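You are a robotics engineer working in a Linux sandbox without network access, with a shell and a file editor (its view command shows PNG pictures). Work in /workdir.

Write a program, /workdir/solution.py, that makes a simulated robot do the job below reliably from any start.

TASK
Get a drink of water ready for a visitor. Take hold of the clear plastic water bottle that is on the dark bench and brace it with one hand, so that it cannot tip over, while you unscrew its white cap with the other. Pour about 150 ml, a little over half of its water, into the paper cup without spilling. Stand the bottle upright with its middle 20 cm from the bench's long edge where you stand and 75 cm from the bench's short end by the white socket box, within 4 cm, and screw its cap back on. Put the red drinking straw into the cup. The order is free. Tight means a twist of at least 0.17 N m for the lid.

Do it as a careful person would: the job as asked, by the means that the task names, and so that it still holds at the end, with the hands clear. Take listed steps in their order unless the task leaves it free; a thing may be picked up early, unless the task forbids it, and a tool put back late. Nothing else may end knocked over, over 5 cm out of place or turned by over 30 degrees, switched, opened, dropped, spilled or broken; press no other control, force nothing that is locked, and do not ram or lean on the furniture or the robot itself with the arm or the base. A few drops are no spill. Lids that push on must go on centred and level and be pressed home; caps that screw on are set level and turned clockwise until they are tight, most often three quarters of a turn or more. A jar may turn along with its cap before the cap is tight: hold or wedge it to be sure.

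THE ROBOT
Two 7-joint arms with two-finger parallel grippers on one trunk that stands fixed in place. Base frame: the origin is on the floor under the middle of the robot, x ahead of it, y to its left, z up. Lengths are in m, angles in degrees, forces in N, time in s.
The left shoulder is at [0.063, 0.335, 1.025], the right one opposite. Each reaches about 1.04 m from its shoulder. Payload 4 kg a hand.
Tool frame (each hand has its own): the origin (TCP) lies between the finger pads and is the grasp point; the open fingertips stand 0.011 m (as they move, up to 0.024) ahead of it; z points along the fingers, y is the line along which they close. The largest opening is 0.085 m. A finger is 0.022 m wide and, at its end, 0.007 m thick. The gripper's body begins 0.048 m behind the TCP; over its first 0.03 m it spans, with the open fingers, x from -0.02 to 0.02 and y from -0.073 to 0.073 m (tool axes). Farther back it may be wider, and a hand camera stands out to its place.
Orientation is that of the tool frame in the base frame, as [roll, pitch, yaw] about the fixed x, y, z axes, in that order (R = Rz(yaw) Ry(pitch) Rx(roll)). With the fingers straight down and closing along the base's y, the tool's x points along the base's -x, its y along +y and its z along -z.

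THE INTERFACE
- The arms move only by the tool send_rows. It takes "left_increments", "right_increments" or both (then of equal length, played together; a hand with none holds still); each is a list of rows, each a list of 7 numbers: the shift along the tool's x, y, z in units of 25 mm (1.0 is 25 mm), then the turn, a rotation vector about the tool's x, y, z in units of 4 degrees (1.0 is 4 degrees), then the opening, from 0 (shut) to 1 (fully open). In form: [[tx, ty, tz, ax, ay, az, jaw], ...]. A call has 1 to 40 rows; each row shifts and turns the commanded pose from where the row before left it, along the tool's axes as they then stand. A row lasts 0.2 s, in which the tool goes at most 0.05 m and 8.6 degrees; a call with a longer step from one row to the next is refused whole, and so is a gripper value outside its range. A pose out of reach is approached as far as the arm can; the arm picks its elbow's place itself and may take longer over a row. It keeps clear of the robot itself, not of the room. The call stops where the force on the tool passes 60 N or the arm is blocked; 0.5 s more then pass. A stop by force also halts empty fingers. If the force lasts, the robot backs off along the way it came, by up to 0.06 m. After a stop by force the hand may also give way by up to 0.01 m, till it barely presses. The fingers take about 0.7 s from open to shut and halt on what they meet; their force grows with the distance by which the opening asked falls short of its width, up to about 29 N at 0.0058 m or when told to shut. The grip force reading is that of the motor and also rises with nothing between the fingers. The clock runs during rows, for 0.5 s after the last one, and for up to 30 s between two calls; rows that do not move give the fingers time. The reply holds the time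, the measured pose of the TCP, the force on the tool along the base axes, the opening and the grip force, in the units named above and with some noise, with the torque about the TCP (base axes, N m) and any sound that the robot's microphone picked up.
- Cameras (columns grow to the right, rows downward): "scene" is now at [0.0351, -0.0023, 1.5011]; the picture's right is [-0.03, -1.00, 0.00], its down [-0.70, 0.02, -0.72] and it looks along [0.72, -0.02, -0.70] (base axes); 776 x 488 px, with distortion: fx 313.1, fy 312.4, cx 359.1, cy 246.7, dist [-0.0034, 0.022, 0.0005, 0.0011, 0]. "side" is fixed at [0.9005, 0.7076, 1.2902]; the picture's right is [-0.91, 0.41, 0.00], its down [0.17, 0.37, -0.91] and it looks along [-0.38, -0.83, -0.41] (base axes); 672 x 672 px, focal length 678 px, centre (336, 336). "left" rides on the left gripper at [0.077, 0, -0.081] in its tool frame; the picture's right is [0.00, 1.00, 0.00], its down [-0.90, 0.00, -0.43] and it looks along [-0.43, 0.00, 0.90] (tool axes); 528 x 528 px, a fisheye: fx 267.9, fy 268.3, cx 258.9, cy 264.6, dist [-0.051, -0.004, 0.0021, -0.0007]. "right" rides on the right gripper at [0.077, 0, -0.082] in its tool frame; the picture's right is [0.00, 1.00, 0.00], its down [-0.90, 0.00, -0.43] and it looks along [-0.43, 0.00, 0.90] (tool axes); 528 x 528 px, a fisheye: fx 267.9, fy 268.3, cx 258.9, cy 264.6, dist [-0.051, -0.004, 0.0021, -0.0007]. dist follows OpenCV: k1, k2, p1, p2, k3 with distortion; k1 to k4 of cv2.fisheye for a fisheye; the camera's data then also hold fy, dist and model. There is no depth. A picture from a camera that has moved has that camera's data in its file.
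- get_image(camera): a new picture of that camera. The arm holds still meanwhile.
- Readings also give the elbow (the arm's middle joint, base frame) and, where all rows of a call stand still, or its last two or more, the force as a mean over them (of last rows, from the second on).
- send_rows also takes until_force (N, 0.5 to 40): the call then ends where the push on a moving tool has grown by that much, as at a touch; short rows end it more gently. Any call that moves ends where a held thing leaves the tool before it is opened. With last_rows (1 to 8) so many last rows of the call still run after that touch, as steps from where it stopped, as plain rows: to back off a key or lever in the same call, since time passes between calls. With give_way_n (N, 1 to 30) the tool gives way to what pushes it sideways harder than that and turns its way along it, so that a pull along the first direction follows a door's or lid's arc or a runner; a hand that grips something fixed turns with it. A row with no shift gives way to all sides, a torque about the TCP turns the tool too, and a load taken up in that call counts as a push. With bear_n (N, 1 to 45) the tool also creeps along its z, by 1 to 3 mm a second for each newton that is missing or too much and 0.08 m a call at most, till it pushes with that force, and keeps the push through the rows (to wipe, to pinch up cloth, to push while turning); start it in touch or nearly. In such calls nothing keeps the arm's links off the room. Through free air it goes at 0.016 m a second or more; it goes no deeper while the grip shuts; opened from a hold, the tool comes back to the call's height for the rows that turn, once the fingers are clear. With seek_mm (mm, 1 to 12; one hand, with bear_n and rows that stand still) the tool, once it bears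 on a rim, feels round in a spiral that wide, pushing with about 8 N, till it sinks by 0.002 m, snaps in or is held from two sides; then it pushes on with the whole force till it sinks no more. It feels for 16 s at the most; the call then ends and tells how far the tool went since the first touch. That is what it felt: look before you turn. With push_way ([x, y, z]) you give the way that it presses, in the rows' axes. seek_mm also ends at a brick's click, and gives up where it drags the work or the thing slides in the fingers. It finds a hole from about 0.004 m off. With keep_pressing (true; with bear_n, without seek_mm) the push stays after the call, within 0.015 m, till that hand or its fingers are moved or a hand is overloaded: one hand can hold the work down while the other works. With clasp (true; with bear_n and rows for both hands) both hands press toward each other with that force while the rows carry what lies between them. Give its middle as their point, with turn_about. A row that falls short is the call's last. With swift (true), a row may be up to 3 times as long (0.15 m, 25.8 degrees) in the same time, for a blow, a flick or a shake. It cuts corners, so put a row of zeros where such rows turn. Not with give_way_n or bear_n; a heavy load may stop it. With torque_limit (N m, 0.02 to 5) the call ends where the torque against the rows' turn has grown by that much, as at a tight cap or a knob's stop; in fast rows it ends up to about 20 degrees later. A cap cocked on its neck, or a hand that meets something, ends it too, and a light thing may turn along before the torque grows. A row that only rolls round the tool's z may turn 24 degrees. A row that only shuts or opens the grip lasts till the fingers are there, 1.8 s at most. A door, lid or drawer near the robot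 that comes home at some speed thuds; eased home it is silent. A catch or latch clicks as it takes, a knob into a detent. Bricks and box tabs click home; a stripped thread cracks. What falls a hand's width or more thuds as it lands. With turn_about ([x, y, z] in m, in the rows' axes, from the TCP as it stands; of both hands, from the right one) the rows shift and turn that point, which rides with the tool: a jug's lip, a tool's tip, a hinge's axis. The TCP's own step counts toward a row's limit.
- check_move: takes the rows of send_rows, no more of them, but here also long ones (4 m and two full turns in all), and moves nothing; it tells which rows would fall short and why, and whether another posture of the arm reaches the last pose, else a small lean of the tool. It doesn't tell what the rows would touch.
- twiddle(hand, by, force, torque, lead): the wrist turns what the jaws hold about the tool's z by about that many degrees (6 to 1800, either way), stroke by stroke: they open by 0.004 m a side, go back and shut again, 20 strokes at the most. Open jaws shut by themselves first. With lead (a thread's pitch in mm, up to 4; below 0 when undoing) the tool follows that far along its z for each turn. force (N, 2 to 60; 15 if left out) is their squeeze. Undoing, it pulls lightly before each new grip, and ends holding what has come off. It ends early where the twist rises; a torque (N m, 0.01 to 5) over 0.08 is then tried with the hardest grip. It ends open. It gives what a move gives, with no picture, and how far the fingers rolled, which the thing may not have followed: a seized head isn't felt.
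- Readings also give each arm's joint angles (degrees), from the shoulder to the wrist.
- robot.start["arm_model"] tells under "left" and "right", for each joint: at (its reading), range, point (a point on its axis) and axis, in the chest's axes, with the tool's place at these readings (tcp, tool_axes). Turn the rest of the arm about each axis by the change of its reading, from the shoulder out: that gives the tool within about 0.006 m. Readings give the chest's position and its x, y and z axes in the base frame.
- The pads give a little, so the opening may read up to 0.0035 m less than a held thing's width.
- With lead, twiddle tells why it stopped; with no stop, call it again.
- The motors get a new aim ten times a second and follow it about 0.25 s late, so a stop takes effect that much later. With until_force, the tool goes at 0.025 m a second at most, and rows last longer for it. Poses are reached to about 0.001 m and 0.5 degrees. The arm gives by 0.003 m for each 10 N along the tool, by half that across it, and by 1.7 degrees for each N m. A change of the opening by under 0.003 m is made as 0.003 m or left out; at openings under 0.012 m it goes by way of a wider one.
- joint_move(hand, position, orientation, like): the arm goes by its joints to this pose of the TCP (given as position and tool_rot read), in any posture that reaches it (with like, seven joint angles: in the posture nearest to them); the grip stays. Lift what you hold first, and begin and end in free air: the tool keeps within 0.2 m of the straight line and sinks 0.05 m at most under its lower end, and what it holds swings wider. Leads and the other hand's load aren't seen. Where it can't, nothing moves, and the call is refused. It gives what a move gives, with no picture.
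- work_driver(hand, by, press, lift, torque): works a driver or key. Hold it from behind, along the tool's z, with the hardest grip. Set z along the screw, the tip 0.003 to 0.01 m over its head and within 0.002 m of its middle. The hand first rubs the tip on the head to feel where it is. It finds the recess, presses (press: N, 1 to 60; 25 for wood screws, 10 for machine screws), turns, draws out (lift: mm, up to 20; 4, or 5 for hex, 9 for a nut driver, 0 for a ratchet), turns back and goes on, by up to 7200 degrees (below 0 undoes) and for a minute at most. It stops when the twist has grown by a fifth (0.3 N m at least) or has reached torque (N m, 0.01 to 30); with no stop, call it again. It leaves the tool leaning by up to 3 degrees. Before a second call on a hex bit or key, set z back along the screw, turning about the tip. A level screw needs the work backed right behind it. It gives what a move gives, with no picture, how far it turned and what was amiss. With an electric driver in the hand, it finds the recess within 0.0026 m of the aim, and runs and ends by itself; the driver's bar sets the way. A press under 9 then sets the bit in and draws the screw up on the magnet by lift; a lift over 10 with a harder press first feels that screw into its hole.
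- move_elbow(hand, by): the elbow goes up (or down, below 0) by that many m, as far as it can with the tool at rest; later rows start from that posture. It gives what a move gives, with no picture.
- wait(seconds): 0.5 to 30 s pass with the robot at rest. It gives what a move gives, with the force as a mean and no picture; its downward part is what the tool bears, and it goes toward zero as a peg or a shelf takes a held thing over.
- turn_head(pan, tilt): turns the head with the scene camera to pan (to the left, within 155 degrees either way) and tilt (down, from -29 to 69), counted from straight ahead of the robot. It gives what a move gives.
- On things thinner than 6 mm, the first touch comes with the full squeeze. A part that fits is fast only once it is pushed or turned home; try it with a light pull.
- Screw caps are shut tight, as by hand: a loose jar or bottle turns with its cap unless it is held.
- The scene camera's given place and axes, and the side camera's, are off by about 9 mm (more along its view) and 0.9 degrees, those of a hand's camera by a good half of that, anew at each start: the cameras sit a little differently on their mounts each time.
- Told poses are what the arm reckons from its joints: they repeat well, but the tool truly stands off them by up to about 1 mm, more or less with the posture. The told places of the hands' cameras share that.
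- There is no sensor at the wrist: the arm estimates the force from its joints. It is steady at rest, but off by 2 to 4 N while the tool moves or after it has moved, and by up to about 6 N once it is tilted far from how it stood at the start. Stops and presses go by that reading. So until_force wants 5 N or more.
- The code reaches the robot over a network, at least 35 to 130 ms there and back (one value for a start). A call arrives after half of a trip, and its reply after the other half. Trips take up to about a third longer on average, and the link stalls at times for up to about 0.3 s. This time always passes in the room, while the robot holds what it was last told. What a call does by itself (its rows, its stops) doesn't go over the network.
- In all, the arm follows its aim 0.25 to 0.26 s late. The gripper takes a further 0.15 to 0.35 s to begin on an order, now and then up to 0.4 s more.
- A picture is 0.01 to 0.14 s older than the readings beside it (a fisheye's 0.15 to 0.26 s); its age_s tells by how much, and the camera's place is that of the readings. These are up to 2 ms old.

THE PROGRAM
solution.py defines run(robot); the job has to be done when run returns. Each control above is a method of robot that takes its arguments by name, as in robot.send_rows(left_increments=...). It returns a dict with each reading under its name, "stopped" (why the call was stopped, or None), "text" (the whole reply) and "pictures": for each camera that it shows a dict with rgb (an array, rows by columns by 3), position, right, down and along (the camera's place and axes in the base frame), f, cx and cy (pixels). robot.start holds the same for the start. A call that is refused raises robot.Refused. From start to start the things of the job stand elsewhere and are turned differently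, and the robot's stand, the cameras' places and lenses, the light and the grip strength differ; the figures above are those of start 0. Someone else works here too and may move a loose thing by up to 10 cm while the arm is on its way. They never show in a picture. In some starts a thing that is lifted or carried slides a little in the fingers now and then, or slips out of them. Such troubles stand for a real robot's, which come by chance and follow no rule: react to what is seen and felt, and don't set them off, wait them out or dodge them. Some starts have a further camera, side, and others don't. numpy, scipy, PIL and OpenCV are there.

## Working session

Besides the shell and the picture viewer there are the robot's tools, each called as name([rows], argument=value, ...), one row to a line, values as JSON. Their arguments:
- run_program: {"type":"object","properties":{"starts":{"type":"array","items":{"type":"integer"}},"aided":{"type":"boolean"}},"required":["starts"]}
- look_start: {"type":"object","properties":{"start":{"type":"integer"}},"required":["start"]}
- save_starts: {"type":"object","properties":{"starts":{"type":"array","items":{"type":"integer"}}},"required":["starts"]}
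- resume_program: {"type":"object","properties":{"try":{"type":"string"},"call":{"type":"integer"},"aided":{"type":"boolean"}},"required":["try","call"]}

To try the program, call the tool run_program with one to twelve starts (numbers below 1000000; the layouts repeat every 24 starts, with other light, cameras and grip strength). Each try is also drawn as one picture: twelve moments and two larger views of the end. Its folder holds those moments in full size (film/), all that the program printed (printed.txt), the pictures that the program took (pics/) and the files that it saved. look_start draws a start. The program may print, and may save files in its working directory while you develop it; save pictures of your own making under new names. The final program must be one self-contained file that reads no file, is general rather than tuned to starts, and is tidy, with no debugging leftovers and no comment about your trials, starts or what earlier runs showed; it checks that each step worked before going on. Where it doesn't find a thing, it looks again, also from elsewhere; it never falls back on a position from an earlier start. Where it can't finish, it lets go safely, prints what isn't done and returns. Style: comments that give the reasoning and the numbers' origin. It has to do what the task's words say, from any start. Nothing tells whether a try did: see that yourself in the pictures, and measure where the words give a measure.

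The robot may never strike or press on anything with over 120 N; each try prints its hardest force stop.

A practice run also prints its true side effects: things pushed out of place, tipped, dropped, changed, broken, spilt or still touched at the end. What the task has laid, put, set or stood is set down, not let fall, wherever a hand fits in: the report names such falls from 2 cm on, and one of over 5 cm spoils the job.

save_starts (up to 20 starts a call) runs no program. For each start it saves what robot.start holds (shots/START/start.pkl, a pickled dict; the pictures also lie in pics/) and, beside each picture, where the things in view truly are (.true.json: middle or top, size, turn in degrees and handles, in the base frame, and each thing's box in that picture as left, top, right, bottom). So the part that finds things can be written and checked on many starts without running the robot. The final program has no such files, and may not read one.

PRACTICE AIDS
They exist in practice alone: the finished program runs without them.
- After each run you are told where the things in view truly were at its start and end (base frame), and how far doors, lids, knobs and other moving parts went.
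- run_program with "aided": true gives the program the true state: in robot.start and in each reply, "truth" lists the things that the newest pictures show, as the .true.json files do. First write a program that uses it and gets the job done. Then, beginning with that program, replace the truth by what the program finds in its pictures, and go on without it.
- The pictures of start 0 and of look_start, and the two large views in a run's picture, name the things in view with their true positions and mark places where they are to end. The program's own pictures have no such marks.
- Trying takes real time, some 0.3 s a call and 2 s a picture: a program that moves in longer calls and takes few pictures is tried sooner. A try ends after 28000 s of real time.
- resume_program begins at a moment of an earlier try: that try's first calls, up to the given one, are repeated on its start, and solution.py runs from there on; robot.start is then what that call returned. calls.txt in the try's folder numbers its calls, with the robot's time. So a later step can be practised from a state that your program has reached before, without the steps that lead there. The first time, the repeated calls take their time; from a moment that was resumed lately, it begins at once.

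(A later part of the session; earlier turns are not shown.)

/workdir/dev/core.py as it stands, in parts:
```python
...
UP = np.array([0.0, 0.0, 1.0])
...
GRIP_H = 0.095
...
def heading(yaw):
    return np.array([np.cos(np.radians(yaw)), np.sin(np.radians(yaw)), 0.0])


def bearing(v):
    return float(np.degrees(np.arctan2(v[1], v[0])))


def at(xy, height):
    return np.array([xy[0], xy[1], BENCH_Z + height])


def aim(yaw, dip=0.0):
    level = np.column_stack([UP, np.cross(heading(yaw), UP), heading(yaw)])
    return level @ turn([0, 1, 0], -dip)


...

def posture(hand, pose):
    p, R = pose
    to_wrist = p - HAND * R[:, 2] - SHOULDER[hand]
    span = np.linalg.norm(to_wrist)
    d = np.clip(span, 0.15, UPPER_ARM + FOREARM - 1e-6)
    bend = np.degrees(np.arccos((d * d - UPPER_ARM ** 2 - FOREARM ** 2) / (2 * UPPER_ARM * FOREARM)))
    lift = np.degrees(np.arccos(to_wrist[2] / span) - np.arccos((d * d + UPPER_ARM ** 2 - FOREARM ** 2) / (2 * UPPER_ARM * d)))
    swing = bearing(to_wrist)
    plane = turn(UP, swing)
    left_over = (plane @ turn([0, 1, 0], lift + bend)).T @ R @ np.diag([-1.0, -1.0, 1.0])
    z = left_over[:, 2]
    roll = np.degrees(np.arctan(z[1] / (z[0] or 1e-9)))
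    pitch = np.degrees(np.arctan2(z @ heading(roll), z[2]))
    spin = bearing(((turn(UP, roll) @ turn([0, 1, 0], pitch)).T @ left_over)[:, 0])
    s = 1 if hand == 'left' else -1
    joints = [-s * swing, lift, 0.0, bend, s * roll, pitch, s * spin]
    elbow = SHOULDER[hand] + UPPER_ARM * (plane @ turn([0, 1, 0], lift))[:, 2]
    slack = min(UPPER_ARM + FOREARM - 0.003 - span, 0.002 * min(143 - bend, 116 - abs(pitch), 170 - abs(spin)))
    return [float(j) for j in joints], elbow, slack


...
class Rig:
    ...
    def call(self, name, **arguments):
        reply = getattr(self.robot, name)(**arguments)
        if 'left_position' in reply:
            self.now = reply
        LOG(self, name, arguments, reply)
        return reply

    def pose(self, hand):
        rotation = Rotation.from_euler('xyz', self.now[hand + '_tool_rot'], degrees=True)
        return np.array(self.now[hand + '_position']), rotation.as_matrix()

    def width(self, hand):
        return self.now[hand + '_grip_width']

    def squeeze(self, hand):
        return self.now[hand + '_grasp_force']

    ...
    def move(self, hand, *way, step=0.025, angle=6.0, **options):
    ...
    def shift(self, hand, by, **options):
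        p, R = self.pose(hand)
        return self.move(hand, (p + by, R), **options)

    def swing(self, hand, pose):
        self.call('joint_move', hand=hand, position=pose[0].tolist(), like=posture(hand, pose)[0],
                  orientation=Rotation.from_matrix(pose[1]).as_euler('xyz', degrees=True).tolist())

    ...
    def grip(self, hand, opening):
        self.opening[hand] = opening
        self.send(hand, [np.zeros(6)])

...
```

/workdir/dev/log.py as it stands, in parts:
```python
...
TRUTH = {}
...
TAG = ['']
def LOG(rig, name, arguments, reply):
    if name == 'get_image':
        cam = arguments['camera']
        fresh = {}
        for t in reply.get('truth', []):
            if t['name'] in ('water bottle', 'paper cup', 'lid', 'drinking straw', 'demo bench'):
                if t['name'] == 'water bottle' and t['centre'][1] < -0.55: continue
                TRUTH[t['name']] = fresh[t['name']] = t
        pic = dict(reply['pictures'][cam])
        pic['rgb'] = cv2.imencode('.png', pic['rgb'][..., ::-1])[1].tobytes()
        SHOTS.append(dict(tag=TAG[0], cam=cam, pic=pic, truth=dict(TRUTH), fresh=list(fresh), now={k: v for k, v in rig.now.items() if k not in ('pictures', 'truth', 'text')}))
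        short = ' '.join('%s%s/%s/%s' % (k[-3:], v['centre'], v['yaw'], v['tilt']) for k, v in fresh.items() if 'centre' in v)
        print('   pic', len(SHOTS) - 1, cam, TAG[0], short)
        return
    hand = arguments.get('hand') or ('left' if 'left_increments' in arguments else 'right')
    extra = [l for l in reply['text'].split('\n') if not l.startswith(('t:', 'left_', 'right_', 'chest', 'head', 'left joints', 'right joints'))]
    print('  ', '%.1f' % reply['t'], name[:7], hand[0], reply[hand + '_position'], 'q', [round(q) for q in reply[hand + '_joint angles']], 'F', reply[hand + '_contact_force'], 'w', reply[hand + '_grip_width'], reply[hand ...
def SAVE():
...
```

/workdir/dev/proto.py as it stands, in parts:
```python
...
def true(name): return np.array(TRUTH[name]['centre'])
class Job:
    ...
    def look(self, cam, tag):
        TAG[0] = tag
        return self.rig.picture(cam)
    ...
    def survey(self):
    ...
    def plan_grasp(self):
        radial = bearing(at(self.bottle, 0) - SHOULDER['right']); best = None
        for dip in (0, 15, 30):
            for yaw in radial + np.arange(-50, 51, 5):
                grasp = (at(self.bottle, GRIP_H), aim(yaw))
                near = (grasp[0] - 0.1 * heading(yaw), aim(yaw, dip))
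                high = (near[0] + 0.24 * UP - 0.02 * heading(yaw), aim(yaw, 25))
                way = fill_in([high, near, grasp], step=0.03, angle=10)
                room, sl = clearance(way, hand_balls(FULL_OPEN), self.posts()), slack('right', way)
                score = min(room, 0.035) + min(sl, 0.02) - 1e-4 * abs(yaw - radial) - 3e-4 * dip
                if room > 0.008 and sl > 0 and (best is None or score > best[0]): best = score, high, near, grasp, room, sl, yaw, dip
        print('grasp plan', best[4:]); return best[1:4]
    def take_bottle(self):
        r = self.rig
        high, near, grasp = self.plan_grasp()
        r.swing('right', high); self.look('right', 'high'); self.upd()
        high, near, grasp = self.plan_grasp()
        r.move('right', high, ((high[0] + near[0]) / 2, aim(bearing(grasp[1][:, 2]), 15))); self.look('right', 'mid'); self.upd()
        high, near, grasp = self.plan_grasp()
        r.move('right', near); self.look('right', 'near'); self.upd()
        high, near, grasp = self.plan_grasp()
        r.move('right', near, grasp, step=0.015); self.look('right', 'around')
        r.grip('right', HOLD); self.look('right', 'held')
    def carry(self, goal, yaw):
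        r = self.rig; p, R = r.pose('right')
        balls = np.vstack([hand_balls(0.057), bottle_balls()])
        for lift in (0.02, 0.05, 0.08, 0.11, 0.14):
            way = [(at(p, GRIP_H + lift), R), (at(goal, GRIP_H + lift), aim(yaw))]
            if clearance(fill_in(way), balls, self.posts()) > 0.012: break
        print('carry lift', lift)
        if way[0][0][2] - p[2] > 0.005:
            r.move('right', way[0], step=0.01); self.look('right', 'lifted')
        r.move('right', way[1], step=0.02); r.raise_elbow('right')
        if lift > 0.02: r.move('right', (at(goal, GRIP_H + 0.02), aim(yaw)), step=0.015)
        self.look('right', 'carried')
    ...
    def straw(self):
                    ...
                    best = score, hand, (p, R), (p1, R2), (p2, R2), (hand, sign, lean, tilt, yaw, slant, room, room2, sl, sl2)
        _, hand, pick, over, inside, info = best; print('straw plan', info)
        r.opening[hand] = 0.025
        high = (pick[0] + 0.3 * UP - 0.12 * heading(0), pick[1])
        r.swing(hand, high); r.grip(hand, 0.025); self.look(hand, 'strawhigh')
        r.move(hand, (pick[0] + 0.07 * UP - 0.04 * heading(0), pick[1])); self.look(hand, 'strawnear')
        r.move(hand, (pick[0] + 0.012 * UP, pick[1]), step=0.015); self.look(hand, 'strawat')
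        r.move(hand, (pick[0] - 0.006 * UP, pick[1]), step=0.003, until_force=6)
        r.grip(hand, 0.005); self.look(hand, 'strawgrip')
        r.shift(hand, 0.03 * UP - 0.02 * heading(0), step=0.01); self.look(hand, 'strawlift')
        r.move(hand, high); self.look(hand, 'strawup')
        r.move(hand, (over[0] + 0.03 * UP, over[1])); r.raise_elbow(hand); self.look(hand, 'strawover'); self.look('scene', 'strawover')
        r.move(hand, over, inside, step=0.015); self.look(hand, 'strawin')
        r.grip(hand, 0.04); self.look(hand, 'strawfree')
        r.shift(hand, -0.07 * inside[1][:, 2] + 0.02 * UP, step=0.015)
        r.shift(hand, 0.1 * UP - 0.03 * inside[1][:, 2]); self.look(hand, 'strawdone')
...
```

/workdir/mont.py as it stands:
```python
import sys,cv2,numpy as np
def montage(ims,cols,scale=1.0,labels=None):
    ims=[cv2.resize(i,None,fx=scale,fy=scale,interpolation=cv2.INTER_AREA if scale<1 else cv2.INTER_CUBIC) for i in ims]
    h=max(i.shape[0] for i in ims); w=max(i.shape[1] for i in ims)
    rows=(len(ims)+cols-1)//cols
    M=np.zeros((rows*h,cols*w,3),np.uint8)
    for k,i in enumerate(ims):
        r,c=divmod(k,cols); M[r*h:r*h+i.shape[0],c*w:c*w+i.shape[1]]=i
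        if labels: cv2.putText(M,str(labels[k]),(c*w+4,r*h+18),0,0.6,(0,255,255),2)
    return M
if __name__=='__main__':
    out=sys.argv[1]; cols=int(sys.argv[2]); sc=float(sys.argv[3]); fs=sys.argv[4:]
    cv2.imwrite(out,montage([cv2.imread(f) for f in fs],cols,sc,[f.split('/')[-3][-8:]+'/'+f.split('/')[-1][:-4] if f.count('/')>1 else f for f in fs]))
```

View /workdir/runs/009_start7/film.png

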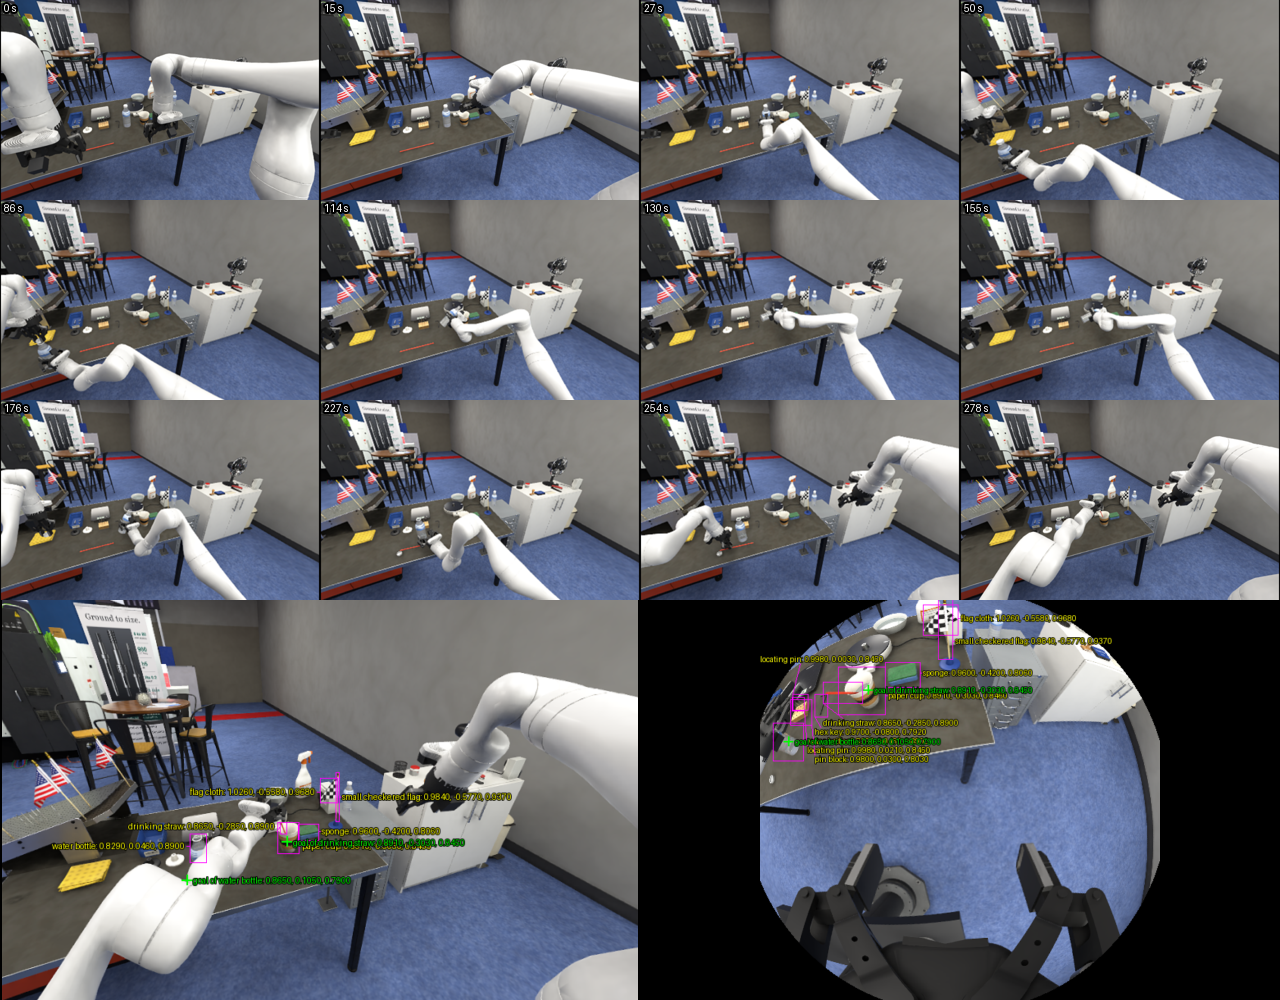

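```bash
cd /workdir; grep -E "send_ro r|joint_m r|move_el" runs/009_start7/printed.txt | sed -E 's/ F \[[^]]*\]//' | cut -c1-130 | head -32; echo; grep -E "send_ro r|joint_m r|move_el|pic .* right (tilt|poured|carried)" runs/009_start8/printed.txt | sed -E 's/ F \[[^]]*\]//; s/raw\[.*//' | cut -c1-170 | head -50
```

```text
   15.1 joint_m r [0.5199, -0.2198, 1.2] q [13, -8, -2, 102, 6, 41, -8] w 0.0853 0.1 
   20.5 joint_m r [0.8099, -0.1421, 1.1248] q [27, 34, 2, 78, 77, 32, -92] w 0.0853 0.1 
   22.8 send_ro r [0.8191, -0.1436, 1.0044] q [29, 46, 4, 91, 125, 41, -147] w 0.0853 0.0 
   24.9 send_ro r [0.8297, -0.1451, 0.8861] q [27, 69, 0, 87, 142, 71, -166] w 0.0853 0.0 
   27.4 send_ro r [0.9275, -0.1611, 0.8849] q [22, 75, 1, 66, 143, 57, -159] w 0.0853 0.1 
   29.7 send_ro r [0.9273, -0.1607, 0.8852] q [22, 75, 1, 66, 143, 57, -159] w 0.0564 15.9 
   31.0 send_ro r [0.9277, -0.1617, 0.9038] q [21, 73, 1, 68, 143, 56, -158] w 0.0564 16.4 
   37.6 send_ro r [0.7118, 0.3439, 0.9035] q [46, 76, -2, 60, 176, 45, -175] w 0.0564 16.7 right hand out of reach, approached as 
   39.5 send_ro r [0.7121, 0.3444, 0.885] q [46, 78, -2, 58, 176, 46, -175] w 0.0564 15.2 
   41.3 send_ro r [0.7121, 0.3442, 0.8848] q [46, 78, -2, 58, 176, 46, -175] w 0.0853 0.0 
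   42.3 send_ro r [0.7126, 0.3453, 0.8819] q [46, 78, -2, 58, 176, 46, -175] w 0.0853 0.0 
   44.3 send_ro r [0.7126, 0.3451, 0.8824] q [46, 78, -2, 58, 176, 46, -175] w 0.0564 15.4 
   93.6 send_ro r [0.7119, 0.3451, 0.9044] q [46, 76, -3, 59, 176, 45, -174] w 0.0564 15.0 
   100.3 send_ro r [0.8621, -0.1454, 0.9054] q [13, 67, -3, 89, 175, 66, -175] w 0.0564 15.1 
   101.9 send_ro r [0.8645, -0.1475, 0.9073] q [9, 67, -9, 89, 175, 66, -175] w 0.0564 15.5 right hand out of reach, approached as
   105.2 send_ro r [0.8677, -0.1651, 0.9046] q [-4, 71, -34, 88, 175, 64, -175] w 0.0564 15.8 right hand out of reach, approached 
   114.0 send_ro r [0.8709, -0.1839, 0.9192] q [-18, 79, -67, 88, 163, 58, -161] w 0.0564 16.1 
   122.7 send_ro r [0.8731, -0.2023, 0.9326] q [-23, 81, -81, 84, 144, 53, -162] w 0.0564 15.5 
   127.1 send_ro r [0.8737, -0.2013, 0.9337] q [-24, 83, -85, 84, 145, 54, -161] w 0.0564 15.7 
   131.8 send_ro r [0.8729, -0.2016, 0.9344] q [-25, 83, -86, 84, 144, 53, -162] w 0.0564 15.3 
   135.8 send_ro r [0.873, -0.2001, 0.9358] q [-25, 84, -86, 84, 144, 52, -162] w 0.0564 16.1 
   140.0 send_ro r [0.8735, -0.2011, 0.9384] q [-25, 86, -90, 84, 144, 53, -160] w 0.0564 15.1 
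   144.0 send_ro r [0.8735, -0.201, 0.9392] q [-26, 87, -91, 84, 144, 53, -161] w 0.0564 15.6 
   147.8 send_ro r [0.8726, -0.2006, 0.9396] q [-26, 87, -92, 84, 143, 52, -161] w 0.0564 15.1 
   152.7 send_ro r [0.874, -0.203, 0.9296] q [-23, 84, -85, 84, 147, 58, -156] w 0.0564 15.5 
   158.0 send_ro r [0.872, -0.1897, 0.9037] q [-18, 80, -60, 89, 175, 60, -175] w 0.0564 15.3 right hand out of reach, approached 
   159.2 send_ro r [0.8581, -0.1415, 0.9063] q [-12, 79, -56, 89, 175, 63, -175] w 0.0564 15.4 right hand out of reach, approached
   160.2 move_el r [0.858, -0.1415, 0.9056] q [-12, 79, -56, 89, 175, 63, -175] w 0.0564 15.5 right hand out of reach, approached 
   162.3 send_ro r [0.8587, -0.1398, 0.8828] q [-12, 81, -56, 88, 175, 64, -175] w 0.0564 15.2 
   164.0 send_ro r [0.8587, -0.1399, 0.8829] q [-12, 81, -56, 88, 175, 64, -175] w 0.0853 0.7 
   166.6 send_ro r [0.8599, -0.1498, 0.891] q [7, 71, -16, 88, 176, 72, -164] w 0.0861 1.0 
   167.8 send_ro r [0.861, -0.1472, 0.8989] q [7, 71, -16, 88, 176, 72, -165] w 0.0764 43.2 

   15.9 joint_m r [0.5198, -0.2199, 1.2003] q [17, -8, 1, 102, 7, 41, -9] w 0.0853 0.0 
   22.2 joint_m r [0.5225, 0.0749, 1.1253] q [69, 34, 2, 78, 67, 76, -108] w 0.0853 0.0 
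   24.2 send_ro r [0.5317, 0.0723, 1.0042] q [73, 47, 6, 89, 79, 74, -134] w 0.0853 0.0 
   26.0 send_ro r [0.541, 0.0688, 0.8859] q [76, 70, 12, 86, 86, 79, -155] w 0.0853 0.1 
   28.4 send_ro r [0.6379, 0.0389, 0.8847] q [68, 71, 16, 82, 92, 72, -155] w 0.0853 0.0 
   30.6 send_ro r [0.6377, 0.0387, 0.885] q [68, 72, 16, 82, 92, 72, -155] w 0.0577 12.6 
   31.9 send_ro r [0.6377, 0.0392, 0.9047] q [68, 69, 16, 84, 92, 72, -154] w 0.0577 12.9 
   40.8 send_ro r [0.6803, 0.3597, 0.9043] q [77, 103, 93, 65, -16, -36, -86] w 0.0577 13.2 
   44.5 move_el r [0.68, 0.3598, 0.9045] q [54, 75, 13, 63, -3, -47, -10] w 0.0577 13.1 
   pic 9 right carried tle[0.68, 0.362, 0.91]/137.0/0 cup[0.693, -0.074, 0.846]/175.0/0 
   46.9 send_ro r [0.6806, 0.3599, 0.8846] q [54, 77, 13, 62, -4, -48, -10] w 0.0577 13.0 stopped in row 6 (right hand): the force on the tool changed by as much as was a
   48.3 send_ro r [0.6805, 0.3598, 0.8846] q [54, 77, 13, 62, -4, -48, -10] w 0.0853 0.1 
   49.2 send_ro r [0.6795, 0.3621, 0.8856] q [54, 77, 13, 62, -4, -48, -10] w 0.0853 0.1 
   51.2 send_ro r [0.6798, 0.3613, 0.8857] q [54, 77, 13, 62, -4, -48, -10] w 0.0577 13.6 
   99.9 send_ro r [0.6798, 0.3614, 0.9048] q [54, 75, 13, 63, -4, -47, -10] w 0.0577 13.0 
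   103.9 send_ro r [0.6126, 0.0646, 0.905] q [50, 64, 14, 118, -14, -88, -13] w 0.0577 15.1 
   pic 22 right carried tle[0.617, 0.07, 0.891]/134.0/24 cup[0.693, -0.074, 0.846]/175.0/0 
   108.0 send_ro r [0.6306, 0.0334, 0.8975] q [35, 63, 0, 118, -5, -91, -45] w 0.0567 9.8 
   pic 23 right tilt45 tle[0.631, 0.047, 0.888]/137.0/50 cup[0.693, -0.074, 0.846]/175.0/0 
   113.2 send_ro r [0.6424, 0.0139, 0.9305] q [26, 42, -13, 116, -22, -46, -54] w 0.0567 9.8 
   pic 24 right tilt75 tle[0.641, 0.029, 0.925]/90.0/66 cup[0.693, -0.074, 0.846]/175.0/0 
   116.2 send_ro r [0.6415, 0.0144, 0.9316] q [21, 42, -18, 116, -17, -44, -61] w 0.0567 10.1 
   pic 25 right tilt82 tle[0.64, 0.03, 0.927]/79.0/73 cup[0.693, -0.074, 0.846]/175.0/0 
   120.5 send_ro r [0.6415, 0.0155, 0.9339] q [19, 41, -20, 116, -16, -44, -64] w 0.0567 10.3 
   pic 26 right tilt85 tle[0.639, 0.032, 0.931]/72.0/76 cup[0.693, -0.074, 0.846]/175.0/0 
   124.6 send_ro r [0.6406, 0.016, 0.9356] q [18, 41, -21, 116, -15, -43, -65] w 0.0567 10.4 
   pic 27 right tilt87 tle[0.639, 0.032, 0.932]/67.0/78 cup[0.693, -0.074, 0.846]/175.0/0 
   128.7 send_ro r [0.6413, 0.0161, 0.9368] q [16, 42, -22, 116, -13, -42, -67] w 0.0567 10.0 
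   pic 28 right tilt89 tle[0.639, 0.033, 0.934]/60.0/80 cup[0.693, -0.074, 0.846]/175.0/0 
   132.6 send_ro r [0.6408, 0.0162, 0.9383] q [15, 41, -23, 116, -12, -41, -69] w 0.0567 9.6 
   pic 29 right tilt91 tle[0.639, 0.033, 0.936]/52.0/81 cup[0.693, -0.074, 0.846]/175.0/0 
   136.7 send_ro r [0.6415, 0.0159, 0.9394] q [13, 42, -25, 116, -11, -41, -71] w 0.0567 10.2 
   pic 30 right tilt93 tle[0.639, 0.032, 0.938]/42.0/84 cup[0.693, -0.074, 0.846]/175.0/0 
   140.5 send_ro r [0.6411, 0.0149, 0.9394] q [12, 42, -25, 116, -10, -41, -72] w 0.0567 10.0 
   pic 31 right tilt94 tle[0.639, 0.032, 0.938]/38.0/84 cup[0.693, -0.074, 0.846]/175.0/0 
   145.6 send_ro r [0.6429, 0.015, 0.93] q [25, 41, -14, 116, -20, -45, -58] w 0.0567 10.1 
   pic 32 right poured tle[0.64, 0.031, 0.925]/86.0/70 cup[0.693, -0.074, 0.846]/175.0/0 
   155.0 send_ro r [0.6129, 0.0647, 0.905] q [50, 63, 14, 118, -14, -88, -13] w 0.0567 9.4 
   159.6 send_ro r [0.6814, 0.3595, 0.9054] q [53, 75, 12, 63, -3, -47, -9] w 0.0573 10.8 
   pic 33 right carried tle[0.681, 0.361, 0.894]/157.0/0 cup[0.693, -0.074, 0.846]/175.0/0 
   161.2 send_ro r [0.6824, 0.3597, 0.9021] q [53, 75, 12, 63, -3, -47, -9] w 0.0573 10.6 stopped in row 4 (right hand): the force on the tool changed by as much as was a
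   163.2 send_ro r [0.6811, 0.359, 0.8998] q [53, 75, 12, 63, -3, -48, -9] w 0.0849 0.1 
   164.3 send_ro r [0.6808, 0.3616, 0.8852] q [53, 77, 11, 61, -4, -48, -8] w 0.0849 0.1 
   165.8 send_ro r [0.6809, 0.3613, 0.8859] q [53, 77, 11, 62, -4, -48, -8] w 0.0573 11.5 
   214.7 send_ro r [0.6809, 0.3611, 0.9051] q [53, 75, 11, 63, -3, -47, -9] w 0.0567 9.8 
   218.2 send_ro r [0.8198, 0.16, 0.905] q [40, 73, 15, 70, -3, -52, -12] w 0.0567 10.2 
   pic 45 right carried tle[0.82, 0.162, 0.91]/136.0/0 cup[0.693, -0.074, 0.846]/175.0/0 
   220.8 send_ro r [0.8201, 0.1605, 0.8854] q [40, 75, 14, 69, -4, -53, -12] w 0.0567 9.9 stopped in row 7 (right hand): the force on the tool changed by as much as was a
   222.3 send_ro r [0.8199, 0.1597, 0.8856] q [40, 75, 14, 69, -4, -53, -12] w 0.0853 0.1 
   224.6 send_ro r [0.7354, 0.1058, 0.8855] q [41, 68, 14, 93, -4, -70, -11] w 0.0853 0.1 
```

```bash
cd /workdir; for s in 2 3 4 5 6 7 8 9; do echo start $s; grep -A3 -E "strawat" runs/009_start$s/printed.txt | sed -E 's/q \[[^]]*\]//; s/tle\[[^r]*//' | cut -c1-170; grep -E "heard" runs/009_start$s/printed.txt | sed -E 's/q \[[^]]*\]//' | cut -c1-170;  done
```

```text
start 2
   pic 52 left strawat raw[0.71, 0.137, 0.793]/0.0/90 lid[0.821, 0.161, 0.989]/47.0/0
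   247.7 send_ro l [0.7072, 0.0882, 0.819]  F [-1.1, 0.3, -0.1] w 0.0253 0.3 stopped in row 6 (left hand): the force on the tool changed by as much as was asked; the comm
   248.9 send_ro l [0.7073, 0.0882, 0.819]  F [-0.5, 0.1, -1.1] w 0.0053 4.9 
   pic 53 left strawgrip raw[0.71, 0.137, 0.793]/0.0/90 lid[0.821, 0.161, 0.989]/47.0/0
start 3
   pic 52 left strawat raw[0.76, 0.187, 0.793]/0.0/90 lid[0.87, 0.211, 0.989]/-39.0/0
   235.2 send_ro l [0.7595, 0.2399, 0.8159]  F [-0.4, -1.3, 1.9] w 0.0252 0.1 stopped in row 7 (left hand): the force on the tool changed by as much as was asked; the com
   236.3 send_ro l [0.7596, 0.2398, 0.8162]  F [-0.2, -1.5, 1.0] w 0.0052 3.4 
   pic 53 left strawgrip raw[0.76, 0.187, 0.793]/0.0/90 lid[0.87, 0.211, 0.989]/-39.0/0
start 4
   pic 52 left strawat raw[0.71, 0.187, 0.793]/0.0/90 lid[0.821, 0.209, 0.988]/27.0/0
   237.4 send_ro l [0.71, 0.1391, 0.8163]  F [-1.5, 1.9, 3.7] w 0.0252 0.1 stopped in row 7 (left hand): the force on the tool changed by as much as was asked; the comman
   238.7 send_ro l [0.7101, 0.139, 0.8167]  F [-1.0, 1.3, 3.2] w 0.0057 2.5 
   pic 53 left strawgrip raw[0.71, 0.187, 0.793]/0.0/90 lid[0.821, 0.209, 0.988]/27.0/0
start 5
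   pic 52 left strawat raw[0.71, 0.187, 0.793]/0.0/90 lid[0.822, 0.21, 0.989]/-114.0/0
   248.4 send_ro l [0.7099, 0.1389, 0.8148]  F [-0.4, 0.9, 2.6] w 0.0253 0.0 stopped in row 6 (left hand): the force on the tool changed by as much as was asked; the comm
   249.9 send_ro l [0.71, 0.1378, 0.815]  F [0.1, 2.0, 0.2] w 0.0025 37.0 
   pic 53 left strawgrip raw[0.71, 0.187, 0.794]/0.0/90 lid[0.822, 0.21, 0.989]/-114.0/0
start 6
   pic 52 left strawat raw[0.76, 0.137, 0.793]/0.0/90 lid[0.871, 0.161, 0.989]/-59.0/0
   237.7 send_ro l [0.7604, 0.1904, 0.8164]  F [-2.2, 0.8, 1.9] w 0.0256 0.5 stopped in row 6 (left hand): the force on the tool changed by as much as was asked; the comm
   239.1 send_ro l [0.7604, 0.1903, 0.8165]  F [-2.3, 0.5, 2.9] w 0.0024 21.9 
   pic 53 left strawgrip raw[0.76, 0.137, 0.793]/-1.0/90 lid[0.871, 0.161, 0.989]/-59.0/0
start 7
   pic 51 left strawat raw[0.768, 0.087, 0.793]/178.0/90 lid[0.741, 0.2, 0.796]/-54.0/180
   255.6 send_ro l [0.7671, 0.1352, 0.8178]  F [0.7, 1.0, 1.7] w 0.0247 0.2 stopped in row 6 (left hand): the force on the tool changed by as much as was asked; the comma
   257.0 send_ro l [0.767, 0.1352, 0.8179]  F [0.4, 0.8, 0.7] w 0.0029 34.4 
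   pic 52 left strawgrip raw[0.768, 0.088, 0.793]/159.0/90 lid[0.741, 0.2, 0.796]/-54.0/180
   214.1 twiddle l [0.735, 0.2225, 1.0164]  F [0.7, 0.7, -0.4] w 0.0 35.3 heard: thud | fingers rolled: 150.0 | strokes: 2 | stopped: the grip shut on nothing
start 8
   pic 52 left strawat raw[0.71, 0.137, 0.793]/0.0/90 lid[0.82, 0.162, 0.989]/23.0/0
   246.4 send_ro l [0.7098, 0.1895, 0.816]  F [-0.1, -0.3, 1.6] w 0.0251 0.2 stopped in row 6 (left hand): the force on the tool changed by as much as was asked; the comm
   247.6 send_ro l [0.7098, 0.1895, 0.8163]  F [0.2, 0.1, 2.0] w 0.0056 2.7 
   pic 53 left strawgrip raw[0.71, 0.137, 0.793]/0.0/90 lid[0.82, 0.162, 0.989]/23.0/0
start 9
   pic 52 left strawat raw[0.76, 0.187, 0.793]/0.0/90 lid[0.871, 0.213, 0.989]/-162.0/0
   241.0 send_ro l [0.7603, 0.2396, 0.8164]  F [0.8, -0.5, 2.3] w 0.0251 0.2 stopped in row 7 (left hand): the force on the tool changed by as much as was asked; the comm
   242.1 send_ro l [0.7602, 0.2396, 0.8167]  F [0.6, -1.4, 1.1] w 0.0053 3.9 
   pic 53 left strawgrip raw[0.76, 0.187, 0.793]/0.0/90 lid[0.871, 0.213, 0.989]/-162.0/0
```

```bash
cd /workdir; cat > dev/ds.py <<'E'
import pickle,cv2,numpy as np,glob,sys
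sys.path.insert(0,'/workdir')
from mont import montage
def dirs(spec):
    # '9:8' -> runs/009_start8 ; '9' -> all of run 9
    out=[]
    for part in str(spec).split(','):
        r,_,s=part.partition(':')
        out+=sorted(glob.glob('/workdir/runs/%03d_start%s'%(int(r),s or '*')),key=lambda d:int(d.split('start')[-1]))
    return out
def load(spec):
    A=[]
    for d in dirs(spec):
        try: S=pickle.load(open(d+'/shots.pkl','rb'))
        except FileNotFoundError: continue
        for i,s in enumerate(S): s['run']=d.split('/')[-1]; s['i']=i; s['id']='%d:%s#%d'%(int(s['run'][:3]),s['run'].split('start')[-1],i)
        A+=S
    return A
def rgb(s): return cv2.imdecode(np.frombuffer(s['pic']['rgb'],np.uint8),1)[...,::-1].copy()
def pic(s): p=dict(s['pic']); p['rgb']=rgb(s); return p
def show(ims,cols,sc=1.0,labels=None,out='/workdir/v/a.png'):
    cv2.imwrite(out,montage([np.ascontiguousarray((i if i.ndim==3 else np.dstack([i]*3))[...,::-1]).astype(np.uint8) for i in ims],cols,sc,labels))
if __name__=='__main__':
    S=load(sys.argv[1]); cols=int(sys.argv[2]); sc=float(sys.argv[3]); sel=sys.argv[4:]
    T=[s for s in S if s['cam']!='scene' and (str(s['i']) in sel or s['tag'] in sel or s['tag']+'/'+s['cam'][0] in sel)]
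    show([rgb(s) for s in T],cols,sc,['%s %s'%(s['id'],s['tag']) for s in T])
E
python3 dev/ds.py 9:8 4 0.7 1 3 5 7 21 22 23 33
```

```text
(no output)
```

View /workdir/v/a.png

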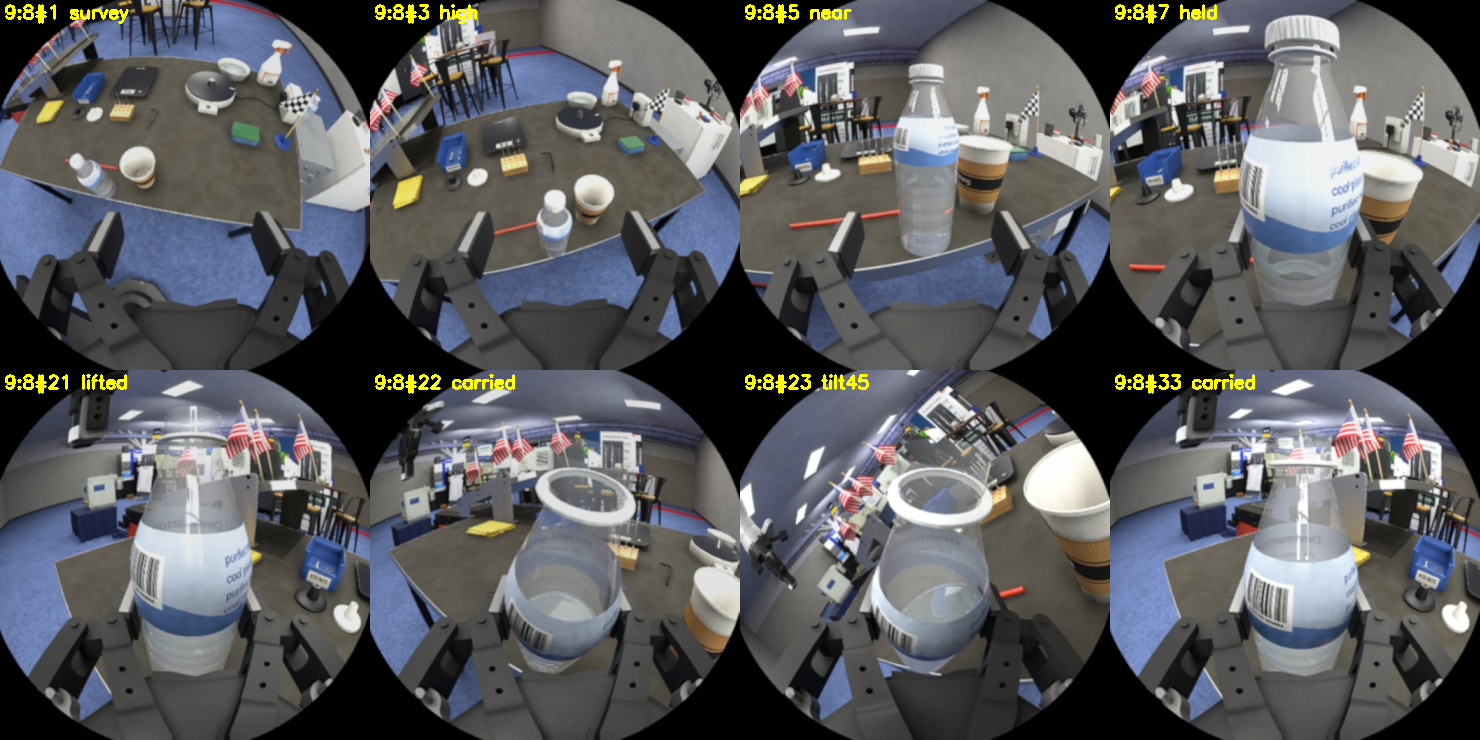

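```bash
cd /workdir; python3 - <<'E'
import re
s=open('dev/core.py').read()
s=s.replace("def posture(hand, pose):\n","def posture(hand, pose, wrist=0):\n")
s=s.replace("""    pitch = np.degrees(np.arctan2(z @ heading(roll), z[2]))
""","""    if wrist * (z @ heading(roll)) < 0:
        roll -= 180 * np.sign(roll)
    pitch = np.degrees(np.arctan2(z @ heading(roll), z[2]))
""")
s=s.replace("""    def swing(self, hand, pose):
        self.call('joint_move', hand=hand, position=pose[0].tolist(), like=posture(hand, pose)[0],""","""    def swing(self, hand, pose, wrist=0):
        self.call('joint_move', hand=hand, position=pose[0].tolist(), like=posture(hand, pose, wrist)[0],""")
open('dev/core.py','w').write(s)
l=open('dev/log.py').read()
l=l.replace("def LOG(","LOGF = open('log.txt', 'w')\ndef note(*a):\n    print(*a, file=LOGF, flush=True)\ndef LOG(").replace("        print('   pic'","        note('   pic'").replace("    print('  ', '%.1f'","    note('  ', '%.1f'")
open('dev/log.py','w').write(l)
p=open('dev/proto.py').read()
p=p.replace("print(","note(")
p=p.replace("high = (near[0] + 0.24 * UP - 0.02 * heading(yaw), aim(yaw, 25))","high = (near[0] + 0.22 * UP - 0.04 * heading(yaw), aim(yaw, 0))")
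p=p.replace("r.swing('right', high); self.look('right', 'high')","r.swing('right', high, -1); self.look('right', 'high')")
p=p.replace("aim(bearing(grasp[1][:, 2]), 15))","aim(bearing(grasp[1][:, 2]), 0))")
p=p.replace("for lift in (0.02, 0.05, 0.08, 0.11, 0.14):","for lift in (0.035, 0.06, 0.08, 0.11, 0.14):").replace("if lift > 0.02: r.move('right', (at(goal, GRIP_H + 0.02), aim(yaw)), step=0.015)","if lift > 0.035: r.move('right', (at(goal, GRIP_H + 0.035), aim(yaw)), step=0.015)")
open('dev/proto.py','w').write(p)
x=p[:p.index("        r.grip(hand, 0.005); self.look(hand, 'strawgrip')")]+'''
        for w in (0.008, 0.007, 0.0066, 0.0062, 0.0062, 0.0058, 0.0058, 0.0054, 0.0054, 0.005):
            r.grip(hand, w); a = (r.width(hand), r.squeeze(hand))
            r.call('wait', seconds=1.0); b = (r.width(hand), r.squeeze(hand))
            r.shift(hand, 0.004 * UP, step=0.004); self.look(hand, 'x'); z = true('drinking straw')[2]
            r.shift(hand, -0.004 * UP, step=0.004)
            print(w, a, b, z, TRUTH['drinking straw']['tilt'])
            r.grip(hand, 0.02)
            r.move(hand, (pick[0] + 0.004 * UP, pick[1]), step=0.015)
            r.move(hand, (pick[0] - 0.006 * UP, pick[1]), step=0.003, until_force=6)
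def run(robot):
    job = Job(robot)
    job.survey(); job.straw()
'''
open('dev/x_straw.py','w').write(x)
E
cat dev/core.py dev/log.py dev/x_straw.py > solution.py
```

```text
(no output)
```

run_program(starts=[5,6,7,4], aided=true)

```text
start 5: the program ran to its end; ended at 114 s after 93 calls; force stops 0; side effects: none; picture: runs/010_start5/film.png
truly, at the start (base frame, m): water bottle middle [0.745, -0.005, 0.89], turned 124.0 degrees; paper cup middle [0.661, -0.302, 0.846], turned 152.0 degrees; demo bench top [0.99, 0.14, 0.79], turned -90.0 degrees; drinking straw middle [0.71, 0.187, 0.793], turned 0.0 degrees; lid middle [0.745, -0.005, 0.988], turned 124.0 degrees
truly, at the end (base frame, m): water bottle middle [0.745, -0.005, 0.89], turned 124.0 degrees; paper cup middle [0.661, -0.302, 0.846], turned 152.0 degrees; demo bench top [0.99, 0.14, 0.79], turned -90.0 degrees; drinking straw middle [0.71, 0.188, 0.793], turned 0.0 degrees; flag desk stand middle [0.925, 0.26, 0.806], turned -90.0 degrees; pin block middle [0.93, 0.13, 0.803], turned -90.0 degrees; flag desk stand middle [0.93, 0.35, 0.806], turned -90.0 degrees; locating pin middle [0.948, 0.157, 0.845], turned -90.0 degrees; locating pin middle [0.948, 0.139, 0.845], turned -90.0 degrees; locating pin middle [0.948, 0.121, 0.845], turned -90.0 degrees; locating pin middle [0.948, 0.103, 0.845], turned -90.0 degrees; lid middle [0.745, -0.005, 0.988], turned 124.0 degrees; hex key middle [0.92, 0.02, 0.792], turned -10.0 degrees; kitchen scale tare button middle [1.044, 0.095, 0.809], slid to -0.0 (shut 0.0, open 0.002); bolt middle [1.065, 0.365, 0.803], turned 0.0 degrees; parts bin middle [1.065, 0.35, 0.822], turned -90.0 degrees
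truly, parts that move: kitchen scale tare button slides from 0 (shut) to 2 (open) mm: -0 at the start, -0 to -0 on the way, -0 at the end
0.008 (0.008, 0.0) (0.008, 0.0) 0.793 90
0.007 (0.0065, 0.5) (0.0065, 0.7) 0.797 90
0.0066 (0.0065, 0.0) (0.0065, 0.0) 0.793 90
0.0062 (0.0072, 0.0) (0.0072, 0.2) 0.793 90
0.0062 (0.0065, 0.2) (0.0065, 0.8) 0.797 90
0.0058 (0.0055, 2.9) (0.0055, 3.0) 0.797 90
0.0058 (0.0065, 1.1) (0.0065, 0.3) 0.797 90
0.0054 (0.0051, 4.4) (0.0051, 4.6) 0.797 90
0.0054 (0.0065, 0.9) (0.0065, 0.0) 0.797 90
0.005 (0.0051, 5.1) (0.0051, 5.2) 0.797 90

start 6: the program ran to its end; ended at 115 s after 93 calls; force stops 0; side effects: none; picture: runs/010_start6/film.png
truly, at the start (base frame, m): water bottle middle [0.835, -0.051, 0.89], turned 26.0 degrees; paper cup middle [0.886, -0.216, 0.846], turned -136.0 degrees; demo bench top [1.04, 0.09, 0.79], turned -90.0 degrees; drinking straw middle [0.76, 0.137, 0.793], turned 0.0 degrees
truly, at the end (base frame, m): water bottle middle [0.835, -0.051, 0.89], turned 26.0 degrees; paper cup middle [0.886, -0.216, 0.846], turned -136.0 degrees; demo bench top [1.04, 0.09, 0.79], turned -90.0 degrees; drinking straw middle [0.76, 0.137, 0.793], turned 0.0 degrees; flag desk stand middle [0.975, 0.21, 0.806], turned -90.0 degrees; pin block middle [0.98, 0.08, 0.803], turned -90.0 degrees; flag desk stand middle [0.98, 0.3, 0.806], turned -90.0 degrees; locating pin middle [0.998, 0.107, 0.845], turned -90.0 degrees; locating pin middle [0.998, 0.089, 0.845], turned -90.0 degrees; locating pin middle [0.998, 0.071, 0.845], turned -90.0 degrees; locating pin middle [0.998, 0.053, 0.845], turned -90.0 degrees; lid middle [0.835, -0.051, 0.988], turned 26.0 degrees; hex key middle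 [0.97, -0.03, 0.792], turned -10.0 degrees; kitchen scale tare button middle [1.094, 0.045, 0.809], slid to -0.0 (shut 0.0, open 0.002); bolt middle [1.115, 0.315, 0.803], turned 0.0 degrees; parts bin middle [1.115, 0.3, 0.822], turned -90.0 degrees
truly, parts that move: kitchen scale tare button slides from 0 (shut) to 2 (open) mm: -0 at the start, -0 to -0 on the way, -0 at the end
0.008 (0.0088, 0.0) (0.0088, 0.0) 0.793 90
0.007 (0.0076, 0.1) (0.0076, 0.0) 0.793 90
0.0066 (0.0071, 0.0) (0.0071, 0.0) 0.793 90
0.0062 (0.0069, 0.0) (0.0069, 0.2) 0.793 90
0.0062 (0.006, 0.9) (0.006, 1.2) 0.796 90
0.0058 (0.006, 0.7) (0.006, 0.9) 0.797 90
0.0058 (0.0064, 0.1) (0.0064, 0.9) 0.796 90
0.0054 (0.0056, 3.4) (0.0056, 3.3) 0.797 90
0.0054 (0.006, 0.6) (0.006, 2.0) 0.798 90
0.005 (0.0052, 4.3) (0.0052, 4.1) 0.797 90

start 7: the program ran to its end; ended at 119 s after 93 calls; force stops 0; side effects: none; picture: runs/010_start7/film.png
truly, at the start (base frame, m): water bottle middle [0.928, -0.161, 0.89], turned -47.0 degrees; paper cup middle [0.891, -0.303, 0.846], turned 3.0 degrees; demo bench top [1.04, 0.04, 0.79], turned -90.0 degrees; drinking straw middle [0.76, 0.087, 0.793], turned 0.0 degrees
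truly, at the end (base frame, m): water bottle middle [0.928, -0.161, 0.89], turned -47.0 degrees; paper cup middle [0.891, -0.303, 0.846], turned 3.0 degrees; demo bench top [1.04, 0.04, 0.79], turned -90.0 degrees; drinking straw middle [0.759, 0.087, 0.793], turned -1.0 degrees; flag desk stand middle [0.975, 0.16, 0.806], turned -90.0 degrees; pin block middle [0.98, 0.03, 0.803], turned -90.0 degrees; flag desk stand middle [0.98, 0.25, 0.806], turned -90.0 degrees; locating pin middle [0.998, 0.057, 0.845], turned -90.0 degrees; locating pin middle [0.998, 0.039, 0.845], turned -90.0 degrees; locating pin middle [0.998, 0.021, 0.845], turned -90.0 degrees; locating pin middle [0.998, 0.003, 0.845], turned -90.0 degrees; hex key middle [0.97, -0.08, 0.792], turned -10.0 degrees; kitchen scale tare button middle [1.094, -0.005, 0.809], slid to -0.0 (shut 0.0, open 0.002); bolt middle [1.115, 0.265, 0.803], turned 0.0 degrees; parts bin middle [1.115, 0.25, 0.822], turned -90.0 degrees; lid middle [0.928, -0.161, 0.988], turned -47.0 degrees
truly, parts that move: kitchen scale tare button slides from 0 (shut) to 2 (open) mm: -0 at the start, -0 to -0 on the way, -0 at the end
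0.008 (0.0073, 0.1) (0.0073, 0.0) 0.793 90
0.007 (0.0065, 0.0) (0.0065, 0.1) 0.793 90
0.0066 (0.0073, 0.0) (0.0073, 0.1) 0.793 90
0.0062 (0.0065, 0.1) (0.0052, 4.9) 0.797 90
0.0062 (0.006, 0.7) (0.006, 1.1) 0.797 90
0.0058 (0.0065, 0.5) (0.0065, 0.5) 0.797 90
0.0058 (0.0065, 0.0) (0.0065, 0.1) 0.793 90
0.0054 (0.006, 3.0) (0.006, 2.4) 0.797 90
0.0054 (0.0065, 0.9) (0.0065, 0.8) 0.797 90
0.005 (0.0057, 5.6) (0.0057, 5.0) 0.797 90

start 4: the program ran to its end; ended at 116 s after 93 calls; force stops 0; side effects: straw broken; picture: runs/010_start4/film.png
truly, at the start (base frame, m): water bottle middle [0.816, 0.084, 0.89], turned 113.0 degrees; paper cup middle [0.765, -0.273, 0.846], turned -148.0 degrees; demo bench top [0.99, 0.14, 0.79], turned -90.0 degrees; drinking straw middle [0.71, 0.187, 0.793], turned 0.0 degrees; lid middle [0.816, 0.084, 0.988], turned 113.0 degrees
truly, at the end (base frame, m): water bottle middle [0.816, 0.084, 0.89], turned 113.0 degrees; paper cup middle [0.765, -0.273, 0.846], turned -148.0 degrees; demo bench top [0.99, 0.14, 0.79], turned -90.0 degrees; drinking straw middle [0.711, 0.188, 0.792], turned -179.0 degrees; flag desk stand middle [0.925, 0.26, 0.806], turned -90.0 degrees; pin block middle [0.93, 0.13, 0.803], turned -90.0 degrees; flag desk stand middle [0.93, 0.35, 0.806], turned -90.0 degrees; locating pin middle [0.948, 0.157, 0.845], turned -90.0 degrees; lid middle [0.816, 0.084, 0.988], turned 113.0 degrees; locating pin middle [0.948, 0.139, 0.845], turned -90.0 degrees; locating pin middle [0.948, 0.121, 0.845], turned -90.0 degrees; locating pin middle [0.948, 0.103, 0.845], turned -90.0 degrees; hex key middle [0.92, 0.02, 0.792], turned -10.0 degrees; kitchen scale tare button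 middle [1.044, 0.095, 0.809], slid to -0.0 (shut 0.0, open 0.002); bolt middle [1.065, 0.365, 0.803], turned 0.0 degrees; parts bin middle [1.065, 0.35, 0.822], turned -90.0 degrees
truly, parts that move: kitchen scale tare button slides from 0 (shut) to 2 (open) mm: -0 at the start, -0 to -0 on the way, -0 at the end
0.008 (0.0072, 0.1) (0.0072, 0.0) 0.793 90
0.007 (0.0063, 0.6) (0.0063, 1.2) 0.797 90
0.0066 (0.0069, 0.0) (0.0069, 0.0) 0.793 90
0.0062 (0.0051, 4.9) (0.0063, 0.4) 0.797 90
0.0062 (0.0063, 0.0) (0.0063, 0.1) 0.793 90
0.0058 (0.006, 2.3) (0.006, 2.2) 0.797 90
0.0058 (0.0063, 1.2) (0.0063, 1.1) 0.797 90
0.0054 (0.0033, 19.8) (0.0033, 19.3) 0.797 90
0.0054 (0.0057, 0.0) (0.0057, 0.0) 0.792 90
0.005 (0.0051, 0.1) (0.0051, 0.0) 0.792 90
```

```bash
cd /workdir; python3 - <<'E'
p=open('dev/proto.py').read()
x=p[:p.index("        r.grip(hand, 0.005); self.look(hand, 'strawgrip')")]+'''
        out = []
        def series(w, n=2):
            r.grip(hand, w); a = [(r.width(hand), r.squeeze(hand))]
            for k in range(n):
                r.call('wait', seconds=0.5); a.append((r.width(hand), r.squeeze(hand)))
            r.shift(hand, 0.0002 * UP); a.append((r.width(hand), r.squeeze(hand)))
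            r.shift(hand, -0.0002 * UP); a.append((r.width(hand), r.squeeze(hand)))
            return a
        for k in range(24):
            out.append(('straw', 0.0068, series(0.0068))); r.grip(hand, 0.013)
        for k in range(24):
            out.append(('straw', 0.0063, series(0.0063))); r.grip(hand, 0.013)
        r.grip(hand, 0.02); r.shift(hand, 0.03 * UP)
        for w in (0.0068, 0.005):
            for k in range(16):
                out.append(('air', w, series(w, 1))); r.grip(hand, 0.013)
        pickle.dump(out, open('grips.pkl', 'wb'))
def run(robot):
    job = Job(robot)
    job.survey(); job.straw()
'''
open('dev/x_straw.py','w').write(x)
E
cat dev/core.py dev/log.py dev/x_straw.py > solution.py
```

```text
(no output)
```

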